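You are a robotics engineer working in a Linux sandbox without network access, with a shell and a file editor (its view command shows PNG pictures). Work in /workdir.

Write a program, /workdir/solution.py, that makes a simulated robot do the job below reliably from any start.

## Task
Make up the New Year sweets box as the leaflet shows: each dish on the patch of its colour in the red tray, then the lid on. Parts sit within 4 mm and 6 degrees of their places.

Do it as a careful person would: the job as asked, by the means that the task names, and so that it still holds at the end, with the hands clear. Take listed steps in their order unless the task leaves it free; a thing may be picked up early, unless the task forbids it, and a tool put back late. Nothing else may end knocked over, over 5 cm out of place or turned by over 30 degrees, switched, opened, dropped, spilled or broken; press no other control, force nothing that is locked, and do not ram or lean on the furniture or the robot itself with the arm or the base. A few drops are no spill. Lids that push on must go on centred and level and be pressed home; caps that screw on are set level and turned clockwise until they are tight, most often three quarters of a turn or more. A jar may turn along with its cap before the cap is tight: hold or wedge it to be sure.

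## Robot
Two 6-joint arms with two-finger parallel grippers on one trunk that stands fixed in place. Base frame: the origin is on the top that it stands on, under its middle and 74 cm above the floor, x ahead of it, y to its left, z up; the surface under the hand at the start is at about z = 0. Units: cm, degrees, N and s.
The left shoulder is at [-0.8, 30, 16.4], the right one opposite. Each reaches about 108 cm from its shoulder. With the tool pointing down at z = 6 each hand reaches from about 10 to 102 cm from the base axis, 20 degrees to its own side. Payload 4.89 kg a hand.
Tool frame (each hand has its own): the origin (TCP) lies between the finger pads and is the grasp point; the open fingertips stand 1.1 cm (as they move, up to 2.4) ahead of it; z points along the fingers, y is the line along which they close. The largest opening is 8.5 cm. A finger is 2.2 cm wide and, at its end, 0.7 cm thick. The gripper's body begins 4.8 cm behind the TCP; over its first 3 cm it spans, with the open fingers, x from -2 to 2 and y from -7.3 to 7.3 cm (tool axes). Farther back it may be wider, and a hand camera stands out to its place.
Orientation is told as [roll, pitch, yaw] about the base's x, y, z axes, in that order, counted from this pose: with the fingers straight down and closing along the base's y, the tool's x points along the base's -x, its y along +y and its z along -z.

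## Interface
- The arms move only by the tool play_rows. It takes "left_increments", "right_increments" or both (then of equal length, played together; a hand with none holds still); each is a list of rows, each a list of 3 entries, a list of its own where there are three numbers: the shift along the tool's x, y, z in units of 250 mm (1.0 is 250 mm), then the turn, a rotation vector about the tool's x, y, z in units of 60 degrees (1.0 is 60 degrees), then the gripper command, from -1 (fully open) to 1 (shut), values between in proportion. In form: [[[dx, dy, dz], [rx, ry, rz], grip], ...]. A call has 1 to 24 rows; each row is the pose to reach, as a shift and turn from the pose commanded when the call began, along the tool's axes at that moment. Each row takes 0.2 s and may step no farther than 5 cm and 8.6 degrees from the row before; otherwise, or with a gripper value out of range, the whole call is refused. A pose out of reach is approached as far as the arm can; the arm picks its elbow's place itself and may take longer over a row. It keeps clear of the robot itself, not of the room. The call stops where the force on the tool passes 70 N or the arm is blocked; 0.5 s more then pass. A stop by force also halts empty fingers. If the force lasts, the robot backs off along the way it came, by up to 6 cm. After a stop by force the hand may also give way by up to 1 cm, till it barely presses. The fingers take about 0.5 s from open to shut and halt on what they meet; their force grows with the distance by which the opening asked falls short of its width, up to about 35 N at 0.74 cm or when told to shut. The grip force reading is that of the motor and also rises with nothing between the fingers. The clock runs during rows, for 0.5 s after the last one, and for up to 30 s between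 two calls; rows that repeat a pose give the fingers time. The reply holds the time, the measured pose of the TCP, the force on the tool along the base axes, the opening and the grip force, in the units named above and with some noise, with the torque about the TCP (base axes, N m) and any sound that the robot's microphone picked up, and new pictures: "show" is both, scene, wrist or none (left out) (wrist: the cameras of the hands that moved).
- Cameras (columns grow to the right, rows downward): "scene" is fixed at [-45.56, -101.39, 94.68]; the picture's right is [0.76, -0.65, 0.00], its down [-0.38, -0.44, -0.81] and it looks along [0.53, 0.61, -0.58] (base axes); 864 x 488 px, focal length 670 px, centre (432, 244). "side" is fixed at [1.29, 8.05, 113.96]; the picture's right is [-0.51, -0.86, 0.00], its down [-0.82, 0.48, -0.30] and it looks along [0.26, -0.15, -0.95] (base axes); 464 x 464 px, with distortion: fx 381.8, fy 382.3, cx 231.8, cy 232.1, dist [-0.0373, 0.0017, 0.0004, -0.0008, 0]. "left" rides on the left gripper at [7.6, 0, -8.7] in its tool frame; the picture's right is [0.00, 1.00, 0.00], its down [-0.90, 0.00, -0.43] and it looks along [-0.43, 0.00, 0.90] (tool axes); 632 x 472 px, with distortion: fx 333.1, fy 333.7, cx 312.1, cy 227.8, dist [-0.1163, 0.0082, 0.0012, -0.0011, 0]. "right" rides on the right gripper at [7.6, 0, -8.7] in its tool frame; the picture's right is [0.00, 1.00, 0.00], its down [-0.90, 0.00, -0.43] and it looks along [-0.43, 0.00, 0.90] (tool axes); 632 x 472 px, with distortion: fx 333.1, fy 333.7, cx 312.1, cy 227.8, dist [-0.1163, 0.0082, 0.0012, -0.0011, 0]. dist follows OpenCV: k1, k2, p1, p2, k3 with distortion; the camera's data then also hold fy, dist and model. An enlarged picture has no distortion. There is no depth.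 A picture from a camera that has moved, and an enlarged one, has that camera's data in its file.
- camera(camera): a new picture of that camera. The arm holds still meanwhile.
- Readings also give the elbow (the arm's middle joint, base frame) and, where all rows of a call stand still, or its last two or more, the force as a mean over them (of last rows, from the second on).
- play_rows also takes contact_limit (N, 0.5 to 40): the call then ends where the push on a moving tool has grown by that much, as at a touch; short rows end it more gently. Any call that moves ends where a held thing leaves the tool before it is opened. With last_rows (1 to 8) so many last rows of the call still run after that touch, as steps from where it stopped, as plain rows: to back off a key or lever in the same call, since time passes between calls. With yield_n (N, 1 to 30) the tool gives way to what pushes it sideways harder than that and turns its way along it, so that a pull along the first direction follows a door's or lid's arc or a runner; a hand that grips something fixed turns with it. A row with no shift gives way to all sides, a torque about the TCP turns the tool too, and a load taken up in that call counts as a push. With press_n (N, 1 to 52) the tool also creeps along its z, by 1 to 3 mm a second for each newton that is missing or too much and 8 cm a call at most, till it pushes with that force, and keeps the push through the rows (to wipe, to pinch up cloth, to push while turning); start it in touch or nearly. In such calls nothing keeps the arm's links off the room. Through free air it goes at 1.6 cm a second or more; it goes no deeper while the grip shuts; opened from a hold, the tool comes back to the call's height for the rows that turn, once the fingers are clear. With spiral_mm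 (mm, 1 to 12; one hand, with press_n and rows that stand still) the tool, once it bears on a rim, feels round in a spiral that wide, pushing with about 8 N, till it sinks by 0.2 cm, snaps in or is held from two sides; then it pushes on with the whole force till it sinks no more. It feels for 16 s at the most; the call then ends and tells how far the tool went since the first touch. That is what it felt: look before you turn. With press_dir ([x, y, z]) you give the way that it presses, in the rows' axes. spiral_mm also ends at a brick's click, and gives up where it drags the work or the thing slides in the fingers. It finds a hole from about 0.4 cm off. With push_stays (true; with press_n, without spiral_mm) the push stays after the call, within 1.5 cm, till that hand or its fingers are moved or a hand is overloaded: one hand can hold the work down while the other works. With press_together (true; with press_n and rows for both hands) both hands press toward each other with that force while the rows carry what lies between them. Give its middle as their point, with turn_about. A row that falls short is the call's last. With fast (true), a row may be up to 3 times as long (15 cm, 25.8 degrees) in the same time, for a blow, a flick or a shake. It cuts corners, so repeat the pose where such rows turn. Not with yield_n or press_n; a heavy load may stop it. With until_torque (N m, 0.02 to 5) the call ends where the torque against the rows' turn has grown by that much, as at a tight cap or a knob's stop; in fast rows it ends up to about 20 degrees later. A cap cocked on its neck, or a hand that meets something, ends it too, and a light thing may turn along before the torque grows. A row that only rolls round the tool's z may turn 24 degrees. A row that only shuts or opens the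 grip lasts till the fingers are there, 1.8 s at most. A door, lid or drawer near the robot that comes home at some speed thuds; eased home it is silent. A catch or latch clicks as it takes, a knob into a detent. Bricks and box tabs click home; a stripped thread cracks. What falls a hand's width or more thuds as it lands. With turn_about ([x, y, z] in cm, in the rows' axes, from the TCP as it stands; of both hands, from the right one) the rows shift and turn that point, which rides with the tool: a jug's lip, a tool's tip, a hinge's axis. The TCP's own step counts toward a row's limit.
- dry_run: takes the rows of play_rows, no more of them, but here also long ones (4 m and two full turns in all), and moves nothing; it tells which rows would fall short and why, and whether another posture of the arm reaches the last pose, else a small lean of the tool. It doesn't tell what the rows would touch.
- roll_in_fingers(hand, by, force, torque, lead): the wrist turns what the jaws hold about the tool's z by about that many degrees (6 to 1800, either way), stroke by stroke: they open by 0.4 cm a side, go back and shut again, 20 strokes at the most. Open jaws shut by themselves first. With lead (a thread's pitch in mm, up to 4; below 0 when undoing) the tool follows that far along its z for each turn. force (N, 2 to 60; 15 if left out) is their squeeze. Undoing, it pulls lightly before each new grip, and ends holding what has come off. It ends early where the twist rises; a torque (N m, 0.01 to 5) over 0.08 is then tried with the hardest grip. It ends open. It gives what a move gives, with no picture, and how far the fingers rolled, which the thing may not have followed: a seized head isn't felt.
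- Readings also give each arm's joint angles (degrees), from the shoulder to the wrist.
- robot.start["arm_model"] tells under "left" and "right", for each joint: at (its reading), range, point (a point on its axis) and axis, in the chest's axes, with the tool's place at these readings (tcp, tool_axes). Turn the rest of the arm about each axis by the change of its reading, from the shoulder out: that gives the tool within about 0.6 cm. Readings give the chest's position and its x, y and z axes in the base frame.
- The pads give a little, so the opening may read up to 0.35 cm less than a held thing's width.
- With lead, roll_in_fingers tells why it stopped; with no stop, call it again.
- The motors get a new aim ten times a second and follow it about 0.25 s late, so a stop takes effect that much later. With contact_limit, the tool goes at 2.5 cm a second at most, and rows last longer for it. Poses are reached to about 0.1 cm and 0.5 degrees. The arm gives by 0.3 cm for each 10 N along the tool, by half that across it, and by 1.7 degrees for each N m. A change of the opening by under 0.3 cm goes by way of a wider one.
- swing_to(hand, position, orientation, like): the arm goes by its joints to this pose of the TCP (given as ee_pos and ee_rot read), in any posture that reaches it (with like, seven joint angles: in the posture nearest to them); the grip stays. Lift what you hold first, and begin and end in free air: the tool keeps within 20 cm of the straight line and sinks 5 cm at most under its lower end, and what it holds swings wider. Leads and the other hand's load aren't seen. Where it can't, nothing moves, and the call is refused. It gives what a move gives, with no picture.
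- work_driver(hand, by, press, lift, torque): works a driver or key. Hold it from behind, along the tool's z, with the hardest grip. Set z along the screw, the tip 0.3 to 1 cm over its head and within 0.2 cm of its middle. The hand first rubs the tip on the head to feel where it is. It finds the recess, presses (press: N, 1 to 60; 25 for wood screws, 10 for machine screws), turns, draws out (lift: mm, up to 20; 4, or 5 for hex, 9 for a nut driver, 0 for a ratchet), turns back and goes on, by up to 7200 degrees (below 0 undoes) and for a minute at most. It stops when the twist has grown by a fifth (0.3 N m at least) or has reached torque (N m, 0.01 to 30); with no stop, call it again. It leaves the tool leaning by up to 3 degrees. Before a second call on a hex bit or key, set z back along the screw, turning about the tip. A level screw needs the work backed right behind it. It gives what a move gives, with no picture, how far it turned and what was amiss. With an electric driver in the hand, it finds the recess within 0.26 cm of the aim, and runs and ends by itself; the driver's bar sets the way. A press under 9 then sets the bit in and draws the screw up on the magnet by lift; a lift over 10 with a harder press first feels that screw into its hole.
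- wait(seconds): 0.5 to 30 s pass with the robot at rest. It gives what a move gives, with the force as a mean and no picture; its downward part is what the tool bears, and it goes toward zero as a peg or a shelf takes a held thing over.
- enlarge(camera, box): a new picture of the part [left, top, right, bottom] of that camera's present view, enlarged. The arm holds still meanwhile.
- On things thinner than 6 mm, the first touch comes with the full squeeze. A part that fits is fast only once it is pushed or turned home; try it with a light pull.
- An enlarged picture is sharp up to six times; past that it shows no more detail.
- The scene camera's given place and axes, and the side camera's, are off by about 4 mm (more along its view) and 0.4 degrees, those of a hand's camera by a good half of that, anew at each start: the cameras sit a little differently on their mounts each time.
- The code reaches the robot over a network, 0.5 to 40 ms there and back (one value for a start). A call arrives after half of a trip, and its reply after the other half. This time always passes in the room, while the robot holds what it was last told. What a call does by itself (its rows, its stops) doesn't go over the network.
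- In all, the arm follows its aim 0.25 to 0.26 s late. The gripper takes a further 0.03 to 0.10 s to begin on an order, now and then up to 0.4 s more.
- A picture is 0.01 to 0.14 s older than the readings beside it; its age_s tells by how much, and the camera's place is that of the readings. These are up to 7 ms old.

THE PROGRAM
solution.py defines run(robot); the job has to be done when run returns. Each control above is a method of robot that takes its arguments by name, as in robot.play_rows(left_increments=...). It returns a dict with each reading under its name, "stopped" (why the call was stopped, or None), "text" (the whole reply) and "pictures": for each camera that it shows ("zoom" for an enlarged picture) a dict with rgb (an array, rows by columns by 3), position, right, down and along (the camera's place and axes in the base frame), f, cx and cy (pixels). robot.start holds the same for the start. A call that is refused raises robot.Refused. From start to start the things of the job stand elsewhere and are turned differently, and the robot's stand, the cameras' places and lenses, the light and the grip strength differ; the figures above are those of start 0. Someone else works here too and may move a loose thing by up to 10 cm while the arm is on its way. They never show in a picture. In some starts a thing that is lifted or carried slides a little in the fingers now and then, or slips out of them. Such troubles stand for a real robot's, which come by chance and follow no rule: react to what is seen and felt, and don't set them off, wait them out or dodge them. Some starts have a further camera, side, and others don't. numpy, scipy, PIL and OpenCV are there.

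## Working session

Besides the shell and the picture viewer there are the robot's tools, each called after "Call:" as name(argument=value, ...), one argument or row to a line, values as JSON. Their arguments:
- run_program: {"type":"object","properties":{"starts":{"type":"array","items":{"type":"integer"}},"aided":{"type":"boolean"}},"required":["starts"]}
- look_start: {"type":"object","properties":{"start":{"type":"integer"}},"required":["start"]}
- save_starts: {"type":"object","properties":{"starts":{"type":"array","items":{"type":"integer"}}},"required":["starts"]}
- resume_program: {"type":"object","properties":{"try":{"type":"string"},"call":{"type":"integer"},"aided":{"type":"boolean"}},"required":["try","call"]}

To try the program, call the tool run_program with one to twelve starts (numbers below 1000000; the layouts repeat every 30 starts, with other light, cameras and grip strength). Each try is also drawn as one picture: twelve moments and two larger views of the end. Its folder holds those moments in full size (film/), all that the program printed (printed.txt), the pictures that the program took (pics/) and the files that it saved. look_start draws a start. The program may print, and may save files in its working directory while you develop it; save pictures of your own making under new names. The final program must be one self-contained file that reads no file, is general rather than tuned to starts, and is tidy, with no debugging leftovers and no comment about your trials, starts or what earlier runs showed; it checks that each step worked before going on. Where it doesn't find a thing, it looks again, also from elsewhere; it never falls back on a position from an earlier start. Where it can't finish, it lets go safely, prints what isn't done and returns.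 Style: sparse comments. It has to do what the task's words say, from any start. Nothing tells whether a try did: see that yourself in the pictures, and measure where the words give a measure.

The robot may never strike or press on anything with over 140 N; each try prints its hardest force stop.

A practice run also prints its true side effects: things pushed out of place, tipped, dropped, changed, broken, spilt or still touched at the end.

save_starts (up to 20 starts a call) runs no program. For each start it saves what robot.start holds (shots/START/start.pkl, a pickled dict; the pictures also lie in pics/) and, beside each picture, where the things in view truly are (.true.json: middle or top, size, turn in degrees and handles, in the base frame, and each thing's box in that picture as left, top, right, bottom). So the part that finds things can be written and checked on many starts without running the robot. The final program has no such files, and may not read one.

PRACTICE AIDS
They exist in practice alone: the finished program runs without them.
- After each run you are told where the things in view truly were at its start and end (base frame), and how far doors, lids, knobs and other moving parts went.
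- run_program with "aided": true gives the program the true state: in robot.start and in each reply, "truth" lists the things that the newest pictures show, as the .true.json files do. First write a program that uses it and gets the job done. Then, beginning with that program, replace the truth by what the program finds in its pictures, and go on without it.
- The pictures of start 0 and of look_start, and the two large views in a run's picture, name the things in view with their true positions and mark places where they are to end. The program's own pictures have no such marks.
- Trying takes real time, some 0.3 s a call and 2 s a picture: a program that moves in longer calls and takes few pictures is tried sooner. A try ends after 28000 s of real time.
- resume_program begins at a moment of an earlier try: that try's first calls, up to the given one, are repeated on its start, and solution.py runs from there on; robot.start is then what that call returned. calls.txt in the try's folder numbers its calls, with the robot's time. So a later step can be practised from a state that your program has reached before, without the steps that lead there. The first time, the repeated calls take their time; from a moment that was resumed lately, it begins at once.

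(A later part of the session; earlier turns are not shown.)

```bash
cd /workdir; cat src/3_motion.py; cat src/dev.py src/resume.py src/probe.py mk.sh
```

```text
# ---------------------------------------------------------------- clearance

UPPER_ARM, FOREARM, SIDE_OFFSET, WRIST_LINK, WRIST_TO_TCP = 42.5, 39.2, 13.4, 10.0, 24.2
RADII = dict.fromkeys(PETALS, 4.3) | {"centre": CENTRE_R, "lid": LID_R, "tray": TRAY_R - 1}
WAYPOINTS = np.array([(x, y) for x in range(14, 47, 8) for y in range(-48, 49, 8)])


def hand_balls(gap):
    """Balls (x, y, z, radius) that cover the hand and its camera, in the tool frame."""
    y, tip = gap / 2, tip_reach(gap)
    finger = np.array([(-0.6, y + 0.35, tip - 0.45, 0.5), (0.6, y + 0.35, tip - 0.45, 0.5),
                       (0, y + 0.5, tip - 2.1, 1.15), (0, y + 1.0, tip - 4.0, 1.5),
                       (0, 3.3 + gap / 4, -5.8, 2.0)])
    body = [(0, 0, -7.5, 3.2), (0, 0, -11, 4), (0, 0, -15, 4), (0, 0, -19.5, 4.3),
            (7.6, 0, -9.6, 2.4), (5, 0, -13, 2)]
    return np.vstack([finger, finger * [1, -1, 1, 1], body])


def part_balls(name, pose):
    heights = (0.3, 2.0, 3.5)
    points = np.vstack([outline(name, z, step=1.5, inward=0.3)[0] for z in heights])
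    return np.c_[apply(pose, points), np.full(len(points), 0.3)]


def to_mast(points):
    """Distance to the camera mast that stands on the base frame's origin."""
    x, y, z = np.moveaxis(points, -1, 0)
    plate = to_solid(np.abs(x + 1.7) - 9.5, np.abs(y) - 3.0, np.abs(z - 9.5) - 1.7)
    foot = to_solid(np.hypot(x, y) - 4.8, z - 8.0)
    pole = to_segment(points, np.array([0, 0, 10.0]), np.array([-20, 0, 90.0])) - 4.5
    return np.minimum.reduce([plate, foot, pole]) - 0.5


class Links:
    """Where an arm's links are, elbow up, for a stack of tool poses."""

    def __init__(self, arm, poses):
        shoulder, axis = arm.shoulder, poses[:, :3, 2]
        self.wrist = poses[:, :3, 3] - WRIST_TO_TCP * axis
        v = self.wrist - shoulder
        radius = np.maximum(np.hypot(v[:, 0], v[:, 1]), SIDE_OFFSET)
        heading = np.arctan2(v[:, 1], v[:, 0]) + arm.side * np.arcsin(SIDE_OFFSET / radius)
        ahead = np.stack([np.cos(heading), np.sin(heading), 0 * heading], 1)
        inward = arm.side * np.cross(ahead, [0, 0, 1])
        link = arm.side * np.cross(inward, axis)
        link /= np.linalg.norm(link, axis=1, keepdims=True)
        v = v - WRIST_LINK * link
        along = (v * ahead).sum(1)
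        self.span = np.hypot(along, v[:, 2])
        bend = (UPPER_ARM ** 2 + self.span ** 2 - FOREARM ** 2) / (2 * UPPER_ARM * self.span)
        rise = (np.arctan2(v[:, 2], along) + np.arccos(np.clip(bend, -1, 1)))[:, None]
        elbow = shoulder + UPPER_ARM * (np.cos(rise) * ahead + np.sin(rise) * [0, 0, 1])
        knee = self.wrist - WRIST_LINK * link
        self.forearm = elbow, knee - SIDE_OFFSET * inward
        self.housing = shoulder + 0 * inward, shoulder + 15.8 * inward
        self.upper_arm = shoulder + 13.8 * inward, elbow + 13.8 * inward
        joints = [self.wrist, knee, knee - 7 * inward, self.forearm[1], elbow, elbow + 7 * inward,
                  self.upper_arm[1]]
        tubes = [a + t * (b - a) for a, b in (self.forearm, self.upper_arm) for t in np.arange(1, 6) / 6]
        self.balls = np.stack(joints + tubes, 1)
        self.radii = np.r_[np.full(len(joints), 5.8), np.full(len(tubes), 5.0)]
        self.heading = np.degrees(heading)
        front = -poses[:, :3, 0]
        self.spin = np.degrees(np.arctan2((np.cross(front, link) * axis).sum(1), (front * link).sum(1)))


def exposure(places, things, radius):
    """For the way between each two places: a cost for how long a load hangs over other things."""
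    ways = places[:, None, None] + (places - places[:, None])[:, :, None] * np.linspace(0, 1, 24)[:, None]
    over = sum((np.linalg.norm(ways - pose[:2, 3], axis=-1) < RADII[name] + radius) * (2 if name == "tray" else 5)
               for name, pose in things.items() if name in RADII)
    return np.mean(over, axis=-1) * cdist(places, places)


def cheapest(costs):
    """The nodes on the cheapest way from node 0 to node 1, if there is one."""
    remaining = np.where(np.arange(len(costs)) == 1, 0, np.inf)
    for _ in range(6):
        remaining = np.minimum(remaining, (costs + remaining).min(1))
    way = [0] if np.isfinite(remaining[0]) else []
    while way and way[-1] != 1:
        way.append((costs[way[-1]] + remaining).argmin())
    return way


# ---------------------------------------------------------------- arms

class Arm:
    def __init__(self, robot, readings, name):
        self.robot, self.readings, self.name = robot, readings, name
        self.side = 1 if name == "left" else -1
        first_joint = robot.start["arm_model"][name]["point"][0]
        self.shoulder = np.add(readings["chest position"], first_joint)
        self.rest = shift(36, 27 * self.side, 58) @ DOWN
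        self.opening = FULL_GAP
        self.mount = np.zeros(6)
        self.other = None
        self.holds = None
        self.held_at = None

    @property
    def pose(self):
        position, angles = self.readings[self.name + "_ee_pos"], self.readings[self.name + "_ee_rot"]
        return shift(*position) @ turn("xyz", angles) @ DOWN

    @property
    def gap(self):
        return self.readings[self.name + "_finger_gap"]

    @property
    def load(self):
        """The pose of what the hand holds."""
        return self.pose @ self.held_at

    def tool_for(self, load):
        return load @ np.linalg.inv(self.held_at)

    def extent(self):
        """How far ahead and to the left the room is known to be free, as the arm is there."""
        joints = np.vstack([Links(self, self.pose[None]).balls[0], self.shoulder + [0, 3, 0]])
        return joints[:, :2].max(0) + 5.2

    def look(self):
        picture = self.robot.camera(camera=self.name)["pictures"][self.name]
        return View(self.name, picture, self.pose, self.gap, self.mount)

    def rows(self, poses):
        back = np.linalg.inv(self.pose)
        grip = 1 - 2 * self.opening / FULL_GAP
        rows, last = [], np.zeros(3)
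        for step in back @ np.array(poses):
            short = Rotation.from_matrix(step[:3, :3]).as_rotvec(degrees=True)
            last = short * (1 - 360 / np.linalg.norm(short)) if np.linalg.norm(short - last) > 180 else short
            rows.append([(step[:3, 3] / 25).tolist(), (last / 60).tolist(), grip])
        return {self.name + "_increments": rows}

    def play(self, poses, **options):
        """Runs the poses; tells why the call stopped, if it did."""
        reply = self.robot.play_rows(**self.rows(poses), **options)
        self.readings.update(reply)
        if self.holds and self.gap < 1.5:
            raise Failed(f"the {self.holds} part has slipped from the fingers")
        return reply["stopped"]

    def grip(self, opening):
        if abs(opening - self.opening) > 0.01:
            self.opening = opening
            self.play([self.pose] * 2)

    def between(self, start, goal, fractions):
        """Poses on the straight way, turning the way that the last joint allows."""
        fractions = np.asarray(fractions, float)
        ends = np.array([start, goal])
        axes = np.cross([0, 0, -1], ends[:, :3, 2])
        sines = np.maximum(np.linalg.norm(axes, axis=1, keepdims=True), 1e-9)
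        leans = axes / sines * np.arcsin(np.minimum(sines, 1))
        upright = Rotation.from_rotvec(-leans).as_matrix() @ ends[:, :3, :3]
        yaws = np.degrees(np.arctan2(-upright[:, 1, 0], -upright[:, 0, 0]))
        links = Links(self, ends)
        rough = links.heading + links.spin
        yaws = rough + wrap(yaws - rough)

        def mix(pair):
            return pair[0] + np.multiply.outer(fractions, pair[1] - pair[0])

        rotations = Rotation.from_rotvec(mix(leans)) * Rotation.from_euler("z", mix(yaws), degrees=True)
        poses = np.tile(np.eye(4), (len(fractions), 1, 1))
        poses[:, :3, :3] = rotations.as_matrix() @ DOWN[:3, :3]
        poses[:, :3, 3] = mix(ends[:, :3, 3])
        return poses

    def effort(self, start, goal):
        """Length of a leg, in rows at a calm pace."""
        poses = self.between(start, goal, np.linspace(0, 1, 4))
        angle = sum(apart(a, b)[1] for a, b in zip(poses, poses[1:]))
        return max(apart(start, goal)[0] / 2.8, angle / 5.0)

    def sample(self, stops, density):
        legs = [self.between(a, b, np.linspace(0, 1, 2 + int(density * self.effort(a, b)))[1:])
                for a, b in zip(stops, stops[1:])]
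        return np.concatenate(legs)

    def glide(self, goal, least=3, **options):
        """Goes straight to the goal, easing in and out; tells why it stopped, if it did."""
        start = self.pose
        effort = self.effort(start, goal)
        calls = int(effort / 23) + 1
        t = np.linspace(0, 1, max(least, int(effort / calls) + 1) + 1)[1:]
        for call in range(calls):
            poses = self.between(start, goal, (call + t * t * (3 - 2 * t)) / calls)
            stopped = self.play(poses, **options)
            if stopped:
                return stopped
            if apart(self.pose, poses[-1])[0] > 0.8:
                return "out of reach"
        return None

    def move(self, goal, least=3, **options):
        stopped = self.glide(goal, least, **options)
        if stopped:
            raise Failed(f"the {self.name} arm stopped: {stopped}")

    def settle(self, goal, within):
        """Goes to the goal and corrects what is left over."""
        self.move(goal)
        for _ in range(2):
            if apart(self.pose, goal)[0] > within:
                self.move(shift(*(goal - self.pose)[:3, 3]) @ self.pose)

    def feel(self, goal, limit):
        """Goes slowly to the goal; tells whether something was touched on the way."""
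        start = self.pose
        count = int(np.clip(apart(start, goal)[0] / 0.3, 3, 24))
        return bool(self.play(self.between(start, goal, np.linspace(0, 1, count + 1)[1:]), contact_limit=limit))

    def press(self, force, step=(0, 0, 0)):
        """Presses downward and, if a step is given, slides on by it."""
        start = self.pose
        t = np.r_[0, 0, 0, np.linspace(0, 1, int(np.clip(np.linalg.norm(step) * 2, 2, 20))), 1]
        poses = [shift(*np.multiply(step, k * k * (3 - 2 * k))) @ start for k in t]
        self.play(poses, press_n=force, press_dir=(-start[2, :3]).tolist())

    def ease_down(self, force):
        """Presses along the tool, giving way to the sides, till the hand sinks no more."""
        for _ in range(4):
            start = self.pose
            self.play([start] * 8, press_n=force, yield_n=1)
            if self.pose[2, 3] > start[2, 3] - 0.1:
                return

    def spiral(self):
        """Presses lightly and feels round for a way down."""
        self.play([self.pose] * 4, press_n=6, spiral_mm=4)

    def reaches(self, stops):
        poses = self.sample([self.pose] + list(stops), 0.2)
        if len(poses) > 24:
            poses = poses[np.linspace(0, len(poses) - 1, 24).round().astype(int)]
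        try:
            return "fall short" not in self.robot.dry_run(**self.rows(poses))["text"]
        except self.robot.Refused:
            return False

    def clearance(self, poses, things, gap=None, load=None, other=None):
        """Room to spare at each pose, towards the things, the robot and the joints' ends."""
        poses = np.asarray(poses)
        links = Links(self, poses)
        hand = hand_balls(self.gap if gap is None else gap)
        balls = hand if load is None else np.vstack([hand, load])
        points = np.einsum("nij,kj->nki", poses[:, :3, :3], balls[:, :3]) + poses[:, None, :3, 3]
        own = [to_segment(points, self.shoulder * [1, 1, 0], self.shoulder + [0, 0, 2]) - 7.6,
               to_segment(points, *(end[:, None] for end in links.housing)) - 6.4,
               to_segment(points, *(end[:, None] for end in links.upper_arm)) - 6.4]
        own = np.min(own, axis=0) - balls[:, 3] - np.where(np.arange(len(balls)) < len(hand), 2.4, 0.3)
        table = points[:, :len(hand), 2] - hand[:, 3]

        points = np.concatenate([points, links.balls], 1)
        radii = np.r_[balls[:, 3], links.radii]
        other = (self.other.rest if other is None else other)[None]
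        parked = Links(self.other, other)
        column = self.other.shoulder[None] * [1, 1, 0], self.other.shoulder[None] + [0, 0, 2]
        hanging = parked.wrist, other[:, :3, 3]
        room = [to_mast(points)] + [to_thing(name, pose, points) for name, pose in things.items()]
        room += [to_segment(points, a[0], b[0]) - 9.0
                 for a, b in (column, parked.housing, parked.upper_arm, parked.forearm, hanging)]
        room = np.min(room, axis=0) - radii
        joints = [(links.span - 15.8) * 0.7, 80.5 - links.span, (171 - np.abs(links.spin)) / 4]
        return np.min([own.min(1), table.min(1), room.min(1)] + joints, axis=0)

    def routes(self, goal, things, level, load=None):
        """Clear ways to the goal that keep at the level or above, and a load off other things."""
        def room(poses):
            return self.clearance(poses, things, load=load, other=self.other.pose)

        ends = np.array([self.pose, goal])
        if room(ends)[1] < -0.3:
            return
        places = np.vstack([ends[:, :2, 3], WAYPOINTS])
        turns = self.between(*ends, [0, 1, 0.5])
        heights = level + np.array([0, 4, 12, 24])
        grid = np.array([(p, t, z) for p in range(len(places)) for t in range(3) for z in range(4)
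                         if z != 1 or p < 2])
        place, turned, height = np.vstack([(0, 0, 0), (1, 1, 0), grid]).T
        nodes = turns[turned]
        nodes[2:, :3, 3] = np.c_[places[place], heights[height]][2:]
        spare = room(nodes)
        keep = (spare > 0.15) | (np.arange(len(nodes)) < 2)
        nodes, spare, place, turned = nodes[keep], spare[keep], place[keep], turned[keep]

        points, angles = nodes[:, :3, 3], np.array([0, 0.3, 0.15])[turned] * apart(*ends)[1]
        costs = cdist(*[np.c_[points, angles]] * 2) + 8 + 3 * np.maximum(0, 1.5 - spare)
        if load is not None:
            offsets = apply(turns, [self.held_at[:3, 3]])[:, 0, :2] - turns[:, :2, 3]
            costs += 2 * (points[:, 2] - level).clip(0)
            costs += exposure(places + offsets.mean(0), things, RADII[self.holds])[np.ix_(place, place)]
        for k in (0, 1):
            if points[k, 2] < level - 0.3:
                aside = (place != k) | (turned != k)
                costs[k, aside] = costs[aside, k] = np.inf

        for _ in range(150):
            way = cheapest(costs)
            if not way:
                return
            legs = list(zip(way, way[1:]))
            for a, b in legs:
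                poses = self.sample(nodes[[a, b]], 1.5)
                far = cdist(poses[:, :3, 3], points[:2]).min(1) > 7
                need = min(0.6, spare[a] - 0.15, spare[b] - 0.15)
                if (room(poses) < np.where(far, max(need, 0.0), need)).any():
                    costs[a, b] = np.inf
            if np.isfinite(costs[way[:-1], way[1:]]).all():
                yield [nodes[b] for a, b in legs if max(apart(nodes[a], nodes[b])) > 0.05]
                costs[max(legs, key=lambda leg: costs[leg])] = np.inf

    def travel(self, goal, things, level=12.0, then=()):
        """Goes to the goal if it and the poses after it are in reach; tells whether it went."""
        load = part_balls(self.holds, self.held_at) if self.holds else None
        for stops in itertools.islice(self.routes(goal, things, level, load), 3):
            if self.reaches((stops or [goal]) + list(then)):
                for stop in stops:
                    self.move(stop)
                return True
        return False

import pickle as _pk, time as _tm, traceback as _tb
np.set_printoptions(precision=2,suppress=True,linewidth=200)
_TN={'purple':'purple petal dish','yellow':'yellow petal dish','pink':'pink petal dish','blue':'blue petal dish','green':'green petal dish','centre':'round centre dish','lid':'gift tray lid','tray':'round gift tray'}
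def _err(n,P,truth):
    t=[t for t in truth or [] if t['name']==_TN[n]]
    if not t or P is None: return ''
    t=t[0]; c=P@[-0.085*(n in PETALS),0,{'lid':3.6,'tray':1.1}.get(n,1.9),1]
    return ' ERR %s yaw %.1f tilt %.1f/%s'%(c[:3]-t['centre'],wrap(yaw_of(P)-t['yaw']-90*(n=='tray'))*(n not in ROUND),tilt_of(P),t['tilt'])
_LOG=[]; _TAG=['']; _JOB=[None]; _TR=[None]
def _look(self):
    r=self.robot.camera(camera=self.name); p=r['pictures'][self.name]
    v=View(self.name,p,self.pose,self.gap,self.mount); v.truth=_TR[0]=r.get('truth')
    st=[f.name for f in _tb.extract_stack()[:-1] if f.name[0]!='_']
    q={k:x for k,x in p.items() if k!='rgb'}
    _LOG.append(dict(pic=q,png=cv2.imencode('.png',p['rgb'][:,:,::-1])[1],arm=self.name,pose=self.pose,gap=self.gap,mount=self.mount.copy(),truth=v.truth,stack=st[-4:],holds=self.holds,held_at=self.held_at,part=_TAG[0],things=dict(_JOB[0].things),done=list(_JOB[0].done),t=self.readings['time_s']))
    print(f'  [{len(_LOG)-1}] t={self.readings["time_s"]:.0f} call {_N[0]} look',self.name,'/'.join(st[-3:]),np.round(self.pose[:3,3],1),'gap',self.gap)
    return v
Arm.look=_look
_note=Job.note
def _n(self,view,target=None,names=ORDER):
    ok=_note(self,view,target,names)
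    if target and target!='tray':
        P=self.things.get(target) if ok else None
        if P is None: print('    target',target,'NOT SEEN')
        else: print('      saw',target,P[:3,3],'yaw %.1f tilt %.1f'%(yaw_of(P),tilt_of(P)),'ASKEW'*int(askew(target,P,self.things)),'off seat %.2f %.1f'%apart(P,self.seat(target,P)),_err(target,P,view.truth))
    return ok
Job.note=_n
_fh=fit_held; _G=[None]
def fit_held(n,v,g,th):
    P=_fh(n,v,g,th); _G[0]=g
    if P is None: print('    held',n,'NOT SEEN')
    return P
_mh=Job.measure_hold
def _m(self,arm):
    r=_mh(self,arm); n,P,g=arm.holds,arm.load,_G[0]
    S=self.seat(n,P); d=np.linalg.inv(S)@P; T=self.things['tray']
    print('      held',n,'change',(np.linalg.inv(g)@P)[:3,3],'%.1f'%apart(g,P)[1],'vs seat',d[:3,3],'yaw %.1f tilt %.1f'%(yaw_of(d),tilt_of(d)),'tray',T[:2,3],'%.1f'%yaw_of(T),_err(n,P,_TR[0]))
    return r
Job.measure_hold=_m
_ft=Job.follow_tray
def _f(self,view):
    a=self.things.get('tray'); ok=_ft(self,view)
    if ok and a is not None and (apart(a,self.things['tray'])[0]>0.35 or apart(a,self.things['tray'])[1]>1.5) and self.arms[0].mount.any(): print('    TRAY moved by %.2f %.1f'%apart(a,self.things['tray']),_err('tray',self.things['tray'],view.truth))
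    return ok
Job.follow_tray=_f
_play=Arm.play
def _p(self,poses,**o):
    s=None
    try: s=_play(self,poses,**o)
    finally:
        e=apart(self.pose,poses[-1]); tx=self.readings['text']
        snd=[l for l in tx.split('\n') if 'sound' in l.lower() or 'heard' in l.lower()]
        s0=self.readings['stopped']
        if s0 or e[0]>0.4 or snd or 'press_n' in o: print('    play' if not (s0 and 'contact_limit' in o) or snd else '      touch',self.name,'to',np.round(poses[-1][:3,3],2),'at',np.round(self.pose[:3,3],2),list(o),'F',self.readings[self.name+'_contact_force'],'M',self.readings[self.name+'_moment'],'gap',self.gap,(s0 or '')[:70],snd)
    return s
Arm.play=_p
_reach=Arm.reaches
def _r(self,stops):
    ok=_reach(self,stops)
    if not ok: print('    dry_run no',self.name,[np.round(s[:3,3],1).tolist() for s in stops])
    return ok
Arm.reaches=_r
_go=Job.go
def _g(self,arm,goal,*a,**k):
    ok=_go(self,arm,goal,*a,**k)
    if not ok: print('    no way',arm.name,goal[:3,3],'yaw %.0f lean %.0f'%(yaw_of(goal@DOWN),tilt_of(goal)))
    return ok
Job.go=_g
def _wrap(n):
    f=getattr(Job,n)
    def _g(self,*a,**k):
        _JOB[0]=self
        if n=='advance': _TAG[0]=a[0]
        else: print(n,[getattr(x,'name',x) for x in a if not isinstance(x,(np.ndarray,list))],'t=%.0f'%self.arms[0].readings['time_s'])
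        r=f(self,*a,**k)
        if n=='calibrate': print('   tray',self.things['tray'][:2,3],_err('tray',self.things['tray'],_TR[0]),'leaflet',self.things['leaflet'][:2,3],'corner',self.things['corner'][:2,3],[a.mount for a in self.arms])
        return r
    setattr(Job,n,_g)
for _k in ('insert','survey','inspect','calibrate','slide','pick','place','put_down','recover','advance','review'): _wrap(_k)
_N=[0]
class _Count:
    def __init__(s,r): s._r=r; s.start=r.start; s.Refused=r.Refused
    def __getattr__(s,k):
        def f(**a):
            _N[0]+=1; return getattr(s._r,k)(**a)
        return f
_run=run
def run(robot):
    t0=_tm.time()
    try: _run(_Count(robot))
    finally:
        _pk.dump(_LOG,open('log.pkl','wb')); print('real %.0f s cpu %.0f s looks %d'%(_tm.time()-t0,_tm.process_time(),len(_LOG)))

def _resume(robot,folder,index):
    """job as it stood at that look of an earlier try"""
    L=_pk.load(open(f'/workdir/runs/{folder}/log.pkl','rb')); e=L[index]
    st=_pk.load(open('/workdir/shots/%d/start.pkl'%(int(folder.split('start')[1].split('_')[0])%30),'rb'))
    robot=_Count(robot); robot.start={**st,**robot.start}
    j=Job(robot); _JOB[0]=j; j.things=dict(e['things']); j.done=set(e['done'])
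    for a in j.arms:
        a.mount=[x for x in L if x['arm']==a.name][-1]['mount']; a.opening=a.gap
        if a.name==e['arm'] and e['holds']: a.holds,a.held_at,a.opening=e['holds'],e['held_at'],0.0
    return j,j.arms[e['arm']=='right']
def run(robot):
    try: probe(robot)
    finally: _pk.dump(_LOG,open('log.pkl','wb'))

def probe(robot):
    j,a=_resume(robot,'018_start22',23); n='purple'
    j.measure_hold(a)
    def rel(): d=np.linalg.inv(j.seat(n,a.load))@a.load; return np.r_[d[:3,3],yaw_of(d),tilt_of(d)]
    def at(x,y,z,yaw=0): return a.tool_for(j.seat(n,a.load)@shift(x,y,z)@turn('z',yaw))
    def down(x,y,yaw,F,Y):
        a.move(at(x,y,2.6,yaw)); j.measure_hold(a); a.settle(at(x,y,2.1,yaw),0.05); r0=rel()
        t=a.feel(at(x,y,0.0,yaw),3.0); print('aim',x,y,yaw,'from',r0,'to',rel(),t)
        for k in range(2):
            a.play([a.pose]*8,press_n=F,**({'yield_n':Y} if Y else {})); print('  pressed',F,Y,rel(),a.readings['time_s']); print(a.readings['text'][:300])
            if rel()[2]<0.15: break
        j.measure_hold(a)
    def up(): a.move(shift(z=2.6-rel()[2])@a.pose)
    for F,Y in ((6,1),(8,0)):
      for x,y,yaw in ((0.15,0,0),(-0.35,0,0),(-0.1,0.25,0),(-0.1,0,2.5),(0.3,-0.15,0)):
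        down(x,y,yaw,F,Y); up()
#!/bin/bash
cd /workdir; cat src/1_common.py src/2_vision.py src/3_motion.py src/4_job.py "$@" > solution.py; python3 -m py_compile solution.py
```

```bash
cd /workdir; cat src/4_job.py
```

```text
# ---------------------------------------------------------------- the job

HOVER, ROOM, CARRY, LOW, GATE = 7.5, 0.35, 5.7, 3.4, 7.5
TRIES = 14
# Places to look from, for the left hand: x, y, z, pitch, yaw.
STATIONS = ([(38, 31, 34, 0, 0), (34, 12, 34, 0, 0), (26, 12, 32, 30, 0), (36, 33, 32, 35, 0)],
            [(44, 40, 34, 0, 20), (50, 26, 36, 0, 0), (20, 12, 32, 30, 40), (32, 24, 32, 30, -40)])
# Looks at the tray: distance, yaw.
SIGHTS = ([(36, 0), (22, -70), (22, 0), (22, 70)], [(30, 40), (24, 110), (30, -40), (24, -110)],
          [(40, 20), (26, -20), (26, 90), (26, -90)])


def width_of(name):
    return 5.6 if name in PETALS else 2 * (CENTRE_R if name == "centre" else KNOB_R)


def approach_gap(name):
    return width_of(name) + (2.4 if name == "lid" else 1.6)


def grips_of(name):
    """Tool poses, in a part's frame, that take hold of it."""
    if name in PETALS:
        return np.array([shift(0.05, 0, 3.87) @ turn("z", yaw) @ DOWN for yaw in (90, -90)])
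    height = 4.7 if name == "centre" else 7.6
    return np.array([shift(z=height) @ turn("z", yaw) @ DOWN for yaw in range(90, 450, 15)])


def attitudes(leans):
    """Tool orientations and how far each is from the plain upright one."""
    poses, costs = [], []
    for lean in leans:
        for towards in np.radians(range(0, 360, 30) if lean else [0]):
            tipped = twist([0, 0, 0, -lean * np.sin(towards), lean * np.cos(towards), 0])
            for yaw in range(-150, 180, 30):
                poses.append(tipped @ turn("z", yaw) @ DOWN)
                costs.append(lean + abs(yaw) / 5)
    return np.array(poses), np.array(costs)


def lowest_tip(attitude):
    """The point of the shut fingers that touches down first, in the tool frame."""
    corners = np.array([(x, y, tip_reach(0)) for x in (-1.0, 1.0) for y in (-0.6, 0.6)])
    heights = apply(attitude, corners)[:, 2]
    return corners[heights < heights.min() + 0.1].mean(0)


class Job:
    def __init__(self, robot):
        readings = dict(robot.start)
        self.arms = [Arm(robot, readings, name) for name in ("left", "right")]
        self.arms[0].other, self.arms[1].other = self.arms[1], self.arms[0]
        self.things = {"corner": shift(*np.max([arm.extent() for arm in self.arms], axis=0))}
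        self.seen_from = {}
        self.done = set()

    def without(self, name):
        return {key: pose for key, pose in self.things.items() if key != name}

    def seat(self, name, like):
        """Where a part belongs; a round one keeps the turn that it has."""
        seat = self.things["tray"] @ cell_of(name)
        return seat if name in PETALS else shift(*seat[:3, 3]) @ turn("z", yaw_of(like))

    def seated(self, name):
        pose = self.things[name]
        distance, angle = apart(pose, self.seat(name, pose))
        return distance < (1.0 if name == "lid" else 0.36) and angle < 4.5 and not askew(name, pose, self.things)

    # ------------------------------------------------------------ getting about

    def park(self, arm):
        if apart(arm.pose, arm.rest)[0] > 2 and not arm.travel(arm.rest, self.things):
            raise Failed(f"the {arm.name} arm finds no way back")

    def go(self, arm, goal, level=12.0, then=()):
        """Takes the hand and its load to the goal, if there is a way."""
        self.park(arm.other)
        return arm.travel(goal, self.without(arm.holds), level, then)

    def arms_for(self, name):
        """Both arms, the handier one for a thing first."""
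        y = self.things[name][1, 3] if name in self.things else 0
        return sorted(self.arms, key=lambda arm: -arm.side * y - 8 * (apart(arm.pose, arm.rest)[0] > 2))

    # ------------------------------------------------------------ looking

    def follow_tray(self, view):
        """Keeps up with the tray, which slides when it is pushed; tells whether the view shows it."""
        pose, merit = None, 0
        if "tray" in self.things:
            pose, merit = refine("tray", view, self.things["tray"], [0.3, 0.3, 0, 0, 0, 0.7], self.things)
        if merit < 1:
            pose = find("tray", view, self.things)
        if pose is not None:
            self.things = with_tray_at(pose, self.things)
        return pose is not None

    def note(self, view, target=None, names=ORDER):
        """Brings the things that a view shows up to date; tells whether it shows the target."""
        found = self.follow_tray(view) and target == "tray"
        for name in names:
            pose = find(name, view, self.things, closely=name == target)
            if pose is None:
                continue
            known, distance = self.things.get(name), np.linalg.norm(pose[:3, 3] - view.eye)
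            if known is not None and name in ROUND:
                pose = turned_like(pose, known)
            closer = name not in self.done and distance < self.seen_from.get(name, np.inf) + 3
            if name == target or known is None or closer or apart(known, pose)[0] > 1.5:
                self.things[name], self.seen_from[name] = pose, distance
            found |= name == target
        return found

    def tour(self, arms):
        """Views from a round of places high over the table."""
        for stations, arm in itertools.product(STATIONS, arms):
            for x, y, z, pitch, yaw in stations:
                goal = shift(x, y * arm.side, z) @ turn("yz", (pitch, yaw * arm.side)) @ DOWN
                if self.go(arm, goal, level=32.0):
                    yield arm.look()

    def survey(self):
        """Finds the tray, the parts, the leaflet and the table's far corner; returns the views."""
        views = []
        for view in self.tour(self.arms):
            views.append(view)
            self.note(view)
            self.things["corner"] = shift(*np.maximum(self.things["corner"][:2, 3], table_corner(view)))
            if len(views) >= 7:
                leaflet, score = find_leaflet(views)
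                if score > 0.8:
                    self.things["leaflet"] = leaflet
                if self.things.keys() >= {"tray", "leaflet", *ORDER}:
                    break
        for name in ("tray", "leaflet"):
            if name not in self.things:
                raise Failed(f"the {name} was not found")
        return views

    def calibrate(self, views):
        """Finds how the hands' cameras sit, and just where the tray is, from several sides."""
        for sights in SIGHTS:
            for arm in self.arms_for("tray"):
                for distance, yaw in sights:
                    aim = CAMERA_AT + distance * CAMERA_RAY
                    goal = shift(*self.things["tray"][:3, 3]) @ turn("z", yaw * arm.side) @ DOWN @ shift(*-aim)
                    if self.go(arm, goal):
                        views.append(arm.look())
                        self.note(views[-1])
            fits = [(view, find("tray", view, self.things)) for view in views]
            views = [view for view, pose in fits if pose is not None and apart(pose, self.things["tray"])[0] < 1.5]
            if all(sum(view.hand == arm.name for view in views) >= 4 for arm in self.arms):
                mounts, tray, merit = fit_mounts(views, self.things["tray"])
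                if merit > 0.35:
                    self.things["tray"] = tray
                    for arm in self.arms:
                        arm.mount = mounts[arm.name]
                    return
        raise Failed("the tray could not be measured")

    def viewpoints(self, arm, name, distance):
        """Tool poses with a clear sight of the thing, the plainest first, each from another side."""
        poses, costs = attitudes((0, 15, 30, 45))
        ray = CAMERA_AT + np.outer(np.linspace(0.2, 1, 9) * distance, CAMERA_RAY)
        poses = shift(*self.things[name][:3, 3] + [0, 0, 2.0]) @ poses @ shift(*-ray[-1])
        sight = np.c_[ray, np.linspace(1, 4.5, 9)][:-3]
        room = arm.clearance(poses, self.without(name), load=sight)
        chosen = []
        for i in np.argsort(costs):
            if room[i] > 0.8 and all(apart(poses[i], pose)[1] > 55 for pose in chosen):
                chosen.append(poses[i])
        return chosen

    def views_of(self, name):
        """Views of a thing from several sides, by either hand."""
        for arm in self.arms_for(name):
            near, far = (self.viewpoints(arm, name, distance + 6 * (name == "tray")) for distance in (24, 36))
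            for goal in near[:1] + far[:1] + near[1:3]:
                if self.go(arm, goal):
                    yield arm.look()

    def inspect(self, name):
        """Has a close look at a part; searches the table if it has gone."""
        for search_first in (name not in self.things, True):
            if search_first and not any(self.note(view, name) for view in self.tour(self.arms_for(name))):
                break
            if any(self.note(view, name) for view in self.views_of(name)):
                if self.seen_from[name] > 32:
                    any(self.note(view, name) for view in itertools.islice(self.views_of(name), 1))
                return
        self.things.pop(name, None)
        raise Failed(f"the {name} part was not found")

    def confirm(self, arm, name, within):
        """Looks again; returns the part's pose if it is still about where it was."""
        before = self.things[name]
        if not self.note(arm.look(), name):
            self.inspect(name)
            raise Failed(f"the {name} part was not where it had been seen")
        distance, angle = apart(before, self.things[name])
        if distance > within or angle > 8 * within:
            raise Failed(f"the {name} part lies otherwise than it had been seen")
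        return self.things[name]

    def review(self):
        """Looks the tray and its dishes over, unless the lid is in the way; one out of place counts as not done."""
        if "lid" in self.things and apart(self.things["lid"], self.things["tray"])[0] < LID_R + PETAL_OUT:
            return
        for view in itertools.chain(self.views_of("tray"), self.tour(self.arms)):
            if self.note(view, "tray"):
                break
        else:
            raise Failed("the tray was not found")
        for name in sorted(self.done):
            if not self.note(view, name, [name]) or not self.seated(name):
                self.done.remove(name)
                self.inspect(name)
                if self.seated(name):
                    self.done.add(name)

    # ------------------------------------------------------------ planning

    def grip_room(self, arm, name, pose):
        """For each grip on a part lying so: the room where it is taken and where it is set down."""
        others = self.without(name)
        taken, seat = pose @ grips_of(name), self.seat(name, pose) @ grips_of(name)
        room = [arm.clearance(taken @ shift(z=-z), others, approach_gap(name)) for z in (0, 3, HOVER)]
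        loose = {key: at for key, at in others.items() if key not in self.done and key != "tray"}
        room += [arm.clearance(shift(z=z) @ seat, loose, width_of(name) + 0.8) for z in (0, HOVER)]
        return np.min(room, axis=0)

    def grip_plans(self, name):
        """The hands and grips that have room, the best first."""
        plans, pose = [], self.things[name]
        for rank, arm in enumerate(self.arms_for(name)):
            for grip, room in zip(grips_of(name), self.grip_room(arm, name, pose)):
                turned = sum(abs(yaw_of(T @ grip @ DOWN)) for T in (pose, self.seat(name, pose)))
                if room > ROOM:
                    plans.append((turned / 180 + rank - min(room, 2.0), arm, grip))
        return [plan[1:] for plan in sorted(plans, key=lambda plan: plan[0])]

    def slide_goals(self, name):
        """Shifts after which the part lies level or can be gripped, the best first."""
        pose, others = self.things[name], self.without(name)
        if tilt_of(pose) > 3:
            downhill = pose[:3, 2] * [1, 1, 0] / np.hypot(*pose[:2, 2])
            return [downhill * (0.8 if apart(pose, self.seat(name, pose))[0] < 1.8 else 3.5)]
        edge = part_balls(name, pose)[:, :3]

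        def free(step):
            points = edge + step
            room = [to_thing(key, at, points) for key, at in others.items()] + [to_mast(points)]
            room += [np.linalg.norm((points - arm.shoulder)[:, :2], axis=1) - 7.8 for arm in self.arms]
            return np.min(room) - 0.3

        goals, need = [], min(1.0, free(0) - 0.1)
        for heading in np.radians(range(0, 360, 15)):
            direction = np.array([np.cos(heading), np.sin(heading), 0])
            for length in range(2, 26, 2):
                x, y, _ = pose[:3, 3] + length * direction
                room = free(length * direction)
                if room < need or x < min(8, pose[0, 3]) or x > 56 or abs(y) > max(46, abs(pose[1, 3])):
                    break
                arm = self.arms[int(y < 0)]
                room = min(room, self.grip_room(arm, name, shift(*length * direction) @ pose).max())
                if room > ROOM + 0.5 and length > 3:
                    goals.append((length / 4 - min(room, 2.5), length * direction))
                    if room > 2.5:
                        break
        return [step for _, step in sorted(goals, key=lambda goal: goal[0])]

    def slide_plans(self, name):
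        """Ways to draw a part along by its top: the hand, its pose at the touch, the shift."""
        others = self.without(name)
        top = self.things[name] @ shift(0.3 * (name in PETALS), 0, KNOB_Z if name == "lid" else DISH_H)
        poses, costs = attitudes((0, 15, 25, 35, 45, 55))
        poses = np.array([shift(*top[:3, 3]) @ T @ shift(*-lowest_tip(T)) for T in poses])
        steps = self.slide_goals(name)[:8]
        for arm in self.arms_for(name):
            ends = [arm.clearance(T, others, 0.0) for T in (poses, poses @ shift(z=-HOVER))]
            for step in steps:
                along = [arm.clearance(shift(*step * t) @ poses, others, 0.0) for t in (0.3, 0.6, 1)]
                room = np.min(ends + along, axis=0)
                for i in np.argsort(costs / 20 - np.minimum(room, 1.5) * 2)[:2]:
                    if room[i] > 0:
                        yield arm, poses[i], step

    # ------------------------------------------------------------ handling

    def slide(self, name):
        """Draws a part that cannot be gripped to where it can, or off what it leans on."""
        for arm, touch, step in itertools.islice(self.slide_plans(name), 12):
            arm.grip(0.0)
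            if self.go(arm, touch @ shift(z=-HOVER), then=[touch, shift(*step) @ touch]):
                break
        else:
            self.inspect(name)
            raise Failed(f"no way to get at the {name} part")
        before = self.things[name][:3, 3]
        touch = shift(*self.confirm(arm, name, 1.2)[:3, 3] - before) @ touch
        slack = 0.6 + tilt_of(self.things[name]) / 40
        arm.move(shift(z=slack + 0.4) @ touch)
        try:
            if not arm.feel(shift(z=-slack - 0.1) @ touch, 2.5) or abs(arm.pose[2, 3] - touch[2, 3]) > slack:
                raise Failed(f"the top of the {name} part was not felt")
            arm.press(4.0, step)
            self.things[name] = shift(*step) @ self.things[name]
        finally:
            arm.glide(shift(z=1.0) @ arm.pose)
            arm.glide(arm.pose @ shift(z=-HOVER))
        if not self.note(arm.look(), name):
            self.inspect(name)

    def pick(self, name):
        """Lifts the part; returns the arm that holds it, or None if no grip is to be had."""
        for arm, grip in self.grip_plans(name)[:6]:
            arm.grip(approach_gap(name))
            taken = self.things[name] @ grip
            if self.go(arm, taken @ shift(z=-HOVER), then=[taken]):
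                break
        else:
            return None
        above = shift(z=grip[2, 3] - (KNOB_Z if name == "lid" else DISH_H) - tip_reach(arm.gap) - 0.6)
        arm.move(self.confirm(arm, name, 1.5) @ grip @ above)
        try:
            taken = self.confirm(arm, name, 0.6) @ grip
            if arm.clearance([taken], self.without(name))[0] < 0:
                raise Failed(f"no room for the fingers at the {name} part")
            arm.settle(taken @ above, 0.15)
            if arm.feel(taken, 3.0) or apart(arm.pose, taken)[0] > 0.4:
                raise Failed(f"the fingers did not get round the {name} part")
            arm.grip(0.0)
            if abs(arm.gap - width_of(name)) > 0.45:
                raise Failed(f"the fingers did not close on the {name} part")
        except Failed:
            self.let_go(arm, name)
            raise
        arm.holds, arm.held_at = name, np.linalg.inv(grip if name in PETALS else grips_of(name)[0])
        return arm

    def measure_hold(self, arm):
        """Checks that the part is still held and measures how; tells whether the tray has kept its place."""
        name, tray = arm.holds, self.things["tray"]
        if abs(arm.gap - width_of(name)) > 0.6:
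            raise Failed(f"the {name} part has slipped in the fingers")
        view = arm.look()
        pose = fit_held(name, view, arm.load, self.things)
        if pose is not None:
            arm.held_at = np.linalg.inv(arm.pose) @ pose
        self.things[name] = arm.load
        self.follow_tray(view)
        distance, angle = apart(tray, self.things["tray"])
        return distance < 0.8 and angle < 5

    def let_go(self, arm, name):
        arm.holds = None
        if arm.gap > 1.5:
            arm.grip(min(FULL_GAP, max(arm.gap, width_of(name)) + 0.8))
        arm.glide(arm.pose @ shift(z=-HOVER))

    def over_seat(self, arm, z, out=0.0):
        """The tool's pose with its load at a height over its place, or some way outside of it."""
        return arm.tool_for(at_height(self.seat(arm.holds, arm.load), z) @ shift(out))

    def carry(self, arm, name):
        """Brings the part over its place; a petal comes in low, from outside, where that side is free."""
        ways = [[(CARRY, 0)]]
        if name in PETALS and np.linalg.norm((arm.pose - self.over_seat(arm, 0))[:2, 3]) > GATE / 2:
            ways.insert(0, [(CARRY, GATE), (LOW, GATE), (LOW, 0)])
        for way in ways:
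            first, *rest = (self.over_seat(arm, *stop) for stop in way)
            if rest and arm.clearance(arm.sample([first, rest[0], self.over_seat(arm, LOW, 3)], 3),
                                      self.without(name), load=part_balls(name, arm.held_at)).min() < 0.5:
                continue
            if self.go(arm, first, level=first[2, 3], then=rest + [self.over_seat(arm, FLOOR_Z)]):
                return all(self.measure_hold(arm) and not arm.feel(self.over_seat(arm, *stop), 4.0)
                           for stop in way[1:])
        raise Failed(f"no way to the tray with the {name} part")

    def insert(self, arm, name, grope):
        """Lowers the part into its snug place and presses it home; tells whether it went down."""
        def height():
            return arm.load[2, 3]

        def bottom():
            """The fingers that hold the centre dish have to stay above the petals."""
            tips = arm.pose[2, 3] - height() - tip_reach(arm.gap)
            return FLOOR_Z + max(0.0, DISH_H + 0.08 - tips) * (name == "centre")

        if not self.measure_hold(arm):
            return False
        if height() > FLOOR_Z + DISH_H:
            arm.settle(self.over_seat(arm, height()), 0.1)
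            if arm.feel(self.over_seat(arm, WALL_Z + 0.9), 3.0) or not self.measure_hold(arm):
                return False
        arm.settle(self.over_seat(arm, WALL_Z + 0.5), 0.06)
        arm.feel(self.over_seat(arm, bottom()), 3.0)
        if name != "centre":
            arm.ease_down(6.0)
            if grope and height() > WALL_Z - 0.4:
                arm.spiral()
            if name == "lid" and height() < WALL_Z - 0.4:
                arm.ease_down(14.0)
        if height() > bottom() + 0.2:
            self.measure_hold(arm)
        return height() < bottom() + 0.25

    def place(self, arm, name):
        arm.move(shift(z=1.2) @ arm.pose)
        for attempt in range(4):
            self.measure_hold(arm)
            if self.carry(arm, name) and self.insert(arm, name, grope=attempt > 0):
                break
            arm.move(shift(z=max(0, CARRY - arm.load[2, 3])) @ arm.pose)
        else:
            raise Failed(f"the {name} part does not go down into its place")
        self.things[name] = at_height(arm.load, FLOOR_Z)
        self.let_go(arm, name)
        if not self.note(arm.look(), name):
            self.inspect(name)

    def put_down(self, arm):
        """Sets down what the hand still holds, on the nearest free spot of the table."""
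        name = arm.holds
        level = shift(*arm.load[:2, 3]) @ turn("z", yaw_of(arm.load))
        steps = sorted(itertools.product(range(-24, 25, 3), repeat=2), key=np.linalg.norm)
        spots = [shift(*step) @ level for step in steps]
        spots = [arm.tool_for(T) for T in spots if 16 < T[0, 3] < 50 and abs(T[1, 3]) < 40]
        room = arm.clearance(spots, self.without(name), load=part_balls(name, arm.held_at))
        free = [spot for spot, space in zip(spots, room) if space > 1.0]
        any(self.go(arm, shift(z=1.5) @ spot, level=spot[2, 3] + CARRY) for spot in free[:6])
        arm.feel(shift(z=-0.5 - arm.load[2, 3]) @ arm.pose, 3.0)

    def recover(self, arm):
        """Leaves the hand empty and the part at rest, and finds where that is."""
        name = arm.holds
        try:
            if arm.gap > 1.5:
                self.put_down(arm)
        except Failed as trouble:
            print(trouble)
            if arm.gap > 1.5:
                arm.feel(shift(z=-0.5 - arm.load[2, 3]) @ arm.pose, 3.0)
        finally:
            pose, others = arm.load, self.without(name)
            foot = apply(pose, outline(name, 0.0, 1.0, 0.5)[0])
            falls = [z for z in np.arange(0, pose[2, 3], 0.2)
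                     if min(to_thing(key, at, foot - [0, 0, z]).min() for key, at in others.items()) < 0]
            self.things[name] = shift(z=-min(falls, default=pose[2, 3])) @ pose
            self.let_go(arm, name)
        self.inspect(name)
        self.review()

    def advance(self, name):
        """Does the next thing that the part needs."""
        if name not in self.things:
            self.inspect(name)
        if name == "lid" or not self.seated(name):
            arm = self.pick(name)
            if arm is None:
                return self.slide(name)
            self.place(arm, name)
        if self.seated(name):
            self.done.add(name)
            if name == "centre":
                self.review()

    def work(self):
        for arm in self.arms:
            arm.move(at_height(arm.pose, max(35.0, arm.pose[2, 3])))
        self.calibrate(self.survey())
        tries = collections.Counter()
        while self.left() and tries[self.left()[0]] < TRIES:
            name = self.left()[0]
            tries[name] += 1 if name in self.things else 5
            try:
                for arm in self.arms:
                    if arm.holds:
                        self.recover(arm)
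                self.advance(name)
            except Failed as trouble:
                print(trouble)

    def left(self):
        return [name for name in ORDER if name not in self.done]

    def finish(self):
        for arm in self.arms:
            if arm.holds:
                self.recover(arm)
        for arm in self.arms:
            self.park(arm)


def run(robot):
    job = Job(robot)
    for step in (job.work, job.finish):
        try:
            step()
        except (Failed, robot.Refused) as trouble:
            print(trouble)
    print("Not done: " + ", ".join(job.left()) if job.left() else "The sweets box is made up.")
```

```bash
cd /workdir; sed -n 108,165p src/2_vision.py; cat vz.py dv.py t22.py t21.py; cat evs.sh ev.sh; ls runs | tail -30; ps aux | grep -v grep | grep -E "mem.log|sleep" | head
```

```text
# ---------------------------------------------------------------- what things look like

def colour_of(name):
    return {"centre": "gold", "lid": "red", "tray": "red"}.get(name, name)


@functools.cache
def patch(name, inward=0.0):
    """Points and outward normals round a coloured patch, in the tray's frame."""
    points, normals = sector(4.13 + inward, 7.92 - inward, 1.0 + inward, FLOOR_Z, 0.8, trim=0.45)
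    cell = turn("z", CELLS[name])
    return apply(cell, points), apply(cell, normals)


def card_border(side):
    """Points just outside (1) or inside (-1) the lower edges of the leaflet's face."""
    points = []
    for d in side * np.array([0.5, 1.2, 3.0]):
        up = max(0, -d)
        points += [(CARD_SLOPE * up - max(0, d), y, up) for y in np.linspace(-19, 19, 14)]
        points += [(CARD_SLOPE * z, k * (CARD_W / 2 + d), z) for z in (1, 3, 5, 7, 9) for k in (-1, 1)]
    return np.array(points)


def facing(points, normals, eye):
    return ((eye[..., None, :] - points) * normals).sum(-1) > 0


def lowered(points, normals, eye, drop):
    """The points of a top edge, those on the eye's side moved down the wall."""
    return points - facing(points, normals, eye)[..., None] * [0, 0, drop]


def blotches(name, eyes):
    """(colour, weight, points): where a thing shows a colour, and where it does not."""
    colour = colour_of(name)
    if name == "tray":
        rims = {key: apply(cell_of(key), outline(key, DISH_H, 1.5, RIM_W / 2)[0]) for key in PETALS}
        return [(key, 0.14, points) for key in PETALS for points in (patch(key, 0.6)[0], rims[key])] + [
            (colour, 0.3, circle(9.6, 1.2, 30)[0]), (colour, -0.3, circle(11.3, 1.2, 30)[0])]
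    if name == "leaflet":
        return [("wood", 0.5, card_border(1)), ("wood", -0.5, card_border(-1)), ("white", 0.2, card_border(-1))]
    if name == "lid":
        disc = circle(1.7, DISC_Z, 16)
        return [(colour, 0.3, circle(0.5, KNOB_Z, 6)[0]),
                (colour, 0.4, lowered(*circle(1.1, KNOB_Z, 16), eyes, 1.6)),
                (colour, -0.7, lowered(*circle(1.8, KNOB_Z, 16), eyes, KNOB_Z - DISC_Z)),
                ("gold", 0.3, disc[0] * np.where(facing(*disc, eyes)[..., None], 1, [-1, -1, 1]))]
    rim, normals = outline(name, DISH_H, 0.9, RIM_W / 2)
    outside = colour, -0.5, lowered(rim + 0.8 * normals, normals, eyes, DISH_H)
    inside = outline(name, DISH_H - 0.5, 0.9, 1.3)[0]
    if name == "centre":
        return [(colour, 0.55, rim), (colour, 0.45, np.vstack([inside, inside * [0.5, 0.5, 1]])), outside]
    return [(colour, 0.75, rim), (colour, 0.25, lowered(rim, normals, eyes, 2.2)), outside, ("any", -0.7, inside)]


from dv import *
import time
exec(open('src/1_common.py').read())
_s=open('src/stub_vision.py').read(); exec(_s[:_s.index('class View')])
exec(compile(open('src/2_vision.py').read(),'src/2_vision.py','exec'))
exec(compile(open('src/3_motion.py').read(),'src/3_motion.py','exec'))
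np.set_printoptions(precision=2,suppress=True,linewidth=200)
def view(e,mount=None): return View(e['arm'],e['pic'],e['pose'],e['gap'],e['mount'] if mount is None else mount)
def bgr(v): return np.clip(v.rgb[:,:,::-1],0,255).astype(np.uint8).copy()
LOGS=['013_start0','013_start8','013_start6','013_start19','013_start1','013_start26']
def anytrue(L,name):
    for e in L:
        T,_=true_pose(name,e['truth'])
        if T is not None: return T
def mounts(L):
    T=anytrue(L,'tray'); T=L[-1]['things']['tray'] if T is None else T
    V=[view(e,np.zeros(6)) for e in L if ('calibrate' in e['stack'] or 'survey' in e['stack']) and not e['done']]
    return fit_mounts([v for v in V if find('tray',v,{'tray':T}) is not None],T)[0]
def inview(v,T,z=3.8,r=3):
    p=v.project(apply(T,circle(r,z,12)[0])); return sample(v.clear,p[None])[0].mean()
def draw(im,v,n,P,col):
    for g in edges(n,apply(np.linalg.inv(P),v.eye)):
        for p in v.project(apply(P,g[0])): cv2.circle(im,(int(p[0]*8),int(p[1]*8)),9,col,-1,cv2.LINE_AA,3)
def panel(v,n,c,r,poses,label,like=None):
    im=bgr(v); p=v.project(np.array([c]))[0]; h=r*v.scale(np.array(c)); k=360/(2*h)
    A=np.array([[k,0,180-k*p[0]],[0,k,180-k*p[1]]]); im=cv2.warpAffine(np.clip(im*1.25,0,255).astype(np.uint8),A,(360,360),flags=cv2.INTER_CUBIC)
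    lk=cv2.warpAffine((v.like(like or colour_of(n))*255).astype(np.uint8),A,(360,360)); lk=cv2.cvtColor(lk,cv2.COLOR_GRAY2BGR)
    for P,col in poses:
        for g in edges(n,apply(np.linalg.inv(P),v.eye)):
            for q in v.project(apply(P,g[0])):
                q=A@np.r_[q,1]
                for x in (im,lk): cv2.circle(x,(int(q[0]*8),int(q[1]*8)),12,col,-1,cv2.LINE_AA,3)
    cv2.putText(im,label,(3,16),0,0.5,(255,255,255),1,cv2.LINE_AA)
    return np.hstack([im,lk])
_LC={}
def LM(d):
    if d not in _LC: L=log(d); _LC[d]=L,mounts(L)
    return _LC[d]
import pickle,glob,cv2,numpy as np
def log(d):
    L=pickle.load(open(glob.glob(f'runs/{d}*/log.pkl')[0],'rb'))
    for e in L: e['pic']['rgb']=cv2.imdecode(e['png'],1)[:,:,::-1].copy()
    return L
def mont(ims,nc,f='/tmp/m.png',sc=1):
    ims=[cv2.resize(i,None,fx=sc,fy=sc,interpolation=cv2.INTER_AREA) for i in ims]
    while len(ims)%nc: ims.append(ims[0]*0)
    cv2.imwrite(f,np.vstack([np.hstack(ims[i:i+nc]) for i in range(0,len(ims),nc)]))
def show(L,idx,nc=4,f='/tmp/m.png',sc=0.75):
    mont([cv2.putText(L[i]['pic']['rgb'][:,:,::-1].copy(),str(i),(5,25),0,0.9,(255,255,255),2) for i in idx],nc,f,sc)
from vz import *
import os
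for d in sorted(os.listdir('runs')):
    if d[:3] not in ('020','021','022') or not os.path.exists(f'runs/{d}/log.pkl'): continue
    L=pickle.load(open(f'runs/{d}/log.pkl','rb'))
    k=[i for i,e in enumerate(L) if e['part']=='lid' and e['stack'][-1] in('confirm','measure_hold')]
    for i in k[1:3]+k[-1:]:
        e=L[i]; e['pic']['rgb']=cv2.imdecode(e['png'],1)[:,:,::-1].copy(); v=view(e); T,t=true_pose('lid',e['truth'])
        if T is None: continue
        if e['holds']: T=e['pose']@L[min(i+1,k[-1])]['held_at'] if L[min(i+1,k[-1])]['holds'] else T
        P,m=refine('lid',v,T,[.3,.3,0.1,0,0,0],e['things']); eyes=apply(np.linalg.inv(P),v.eye)[None]
        out=[]
        for j,(c,w,p) in enumerate(blotches('lid',eyes)):
            px=v.project(apply(P[None],p)); ok=sample(v.clear,px)[0]>0.9
            out.append('%s %s'%(np.median(sample(v.hue,px)[0][ok],axis=0),np.median(sample(v.rgb,px)[0][ok],axis=0).round()) if j!=2 else '')
        print(d[4:],i,'%.1f'%m,*out)
from vz import *
ims=[]
for d,idx,n in (('022_start5',(76,77,93),'lid'),('022_start12',(81,),'lid'),('022_start12',(18,19,20,21),'purple')):
    L=log(d)
    for i in idx:
        e=L[i]; v=view(e); T,t=true_pose(n,e['truth']); im=bgr(v)
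        if T is not None:
            P,m=refine(n,v,T,[1,1,0,0,0,0 if n in ROUND else 10],e['things']); draw(im,v,n,P,(255,255,255))
            eyes=apply(np.linalg.inv(P),v.eye)[None]
            parts=[(c,round(float(sample(v.like(c,0.05*v.scale(P[:3,3])),v.project(apply(P[None],p))).mean()),2)) for c,w,p in blotches(n,eyes)]
            s=Profiles(n,v,P,0.2,e['things'])
            print(d,i,T[:3,3],'merit %.2f col %.2f'%(m,colour_scores(n,v,P[None],0.05)[0]),parts,'clear %.2f'%s.clear[s.telling].mean())
        else: print(d,i,'not in view', e['things'].get(n)[:3,3])
        ims.append(im)
mont(ims,4,sc=0.62)
#!/bin/bash
for d in "$@"; do echo "== $d"; ./ev.sh $d 170 | grep -v -e "press_n" -e '^insert' -e '^place' -e '^survey' -e '^calib' -e '^   tray' | grep -v -E '^    play.* \[\] F .*gap [0-9.]+  \[\]$' | tr '\n' '~' | sed -e "s/\['//g; s/'\]//g" -e 's/~pick /  P:/g; s/~slide /  S:/g; s/~inspect /  I:/g; s/~review \[\]/  R/g; s/~recover /  rec:/g; s/ t=/@/g' | tr '~' '\n'; done
#!/bin/bash
# events only; V=1 adds the measurements
if [ -n "$V" ]; then cut -c1-${2:-200} "$1"/printed.txt; else grep -v -e '^  \[' -e '^      ' "$1"/printed.txt | cut -c1-${2:-200}; fi
013_start26
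013_start6
013_start8
014_start1
015_start6
015_start8
016_start6
016_start8
017_start8
018_start22
018_start8
019_start22
020_start0
020_start1
020_start17
020_start2
020_start3
020_start8
021_start1
021_start17
021_start2
021_start8
022_start10
022_start11
022_start12
022_start3
022_start4
022_start5
022_start7
022_start9
agent    14779  0.0  0.0   7696  3336 ?        S    20:53   0:00 sleep 60
```

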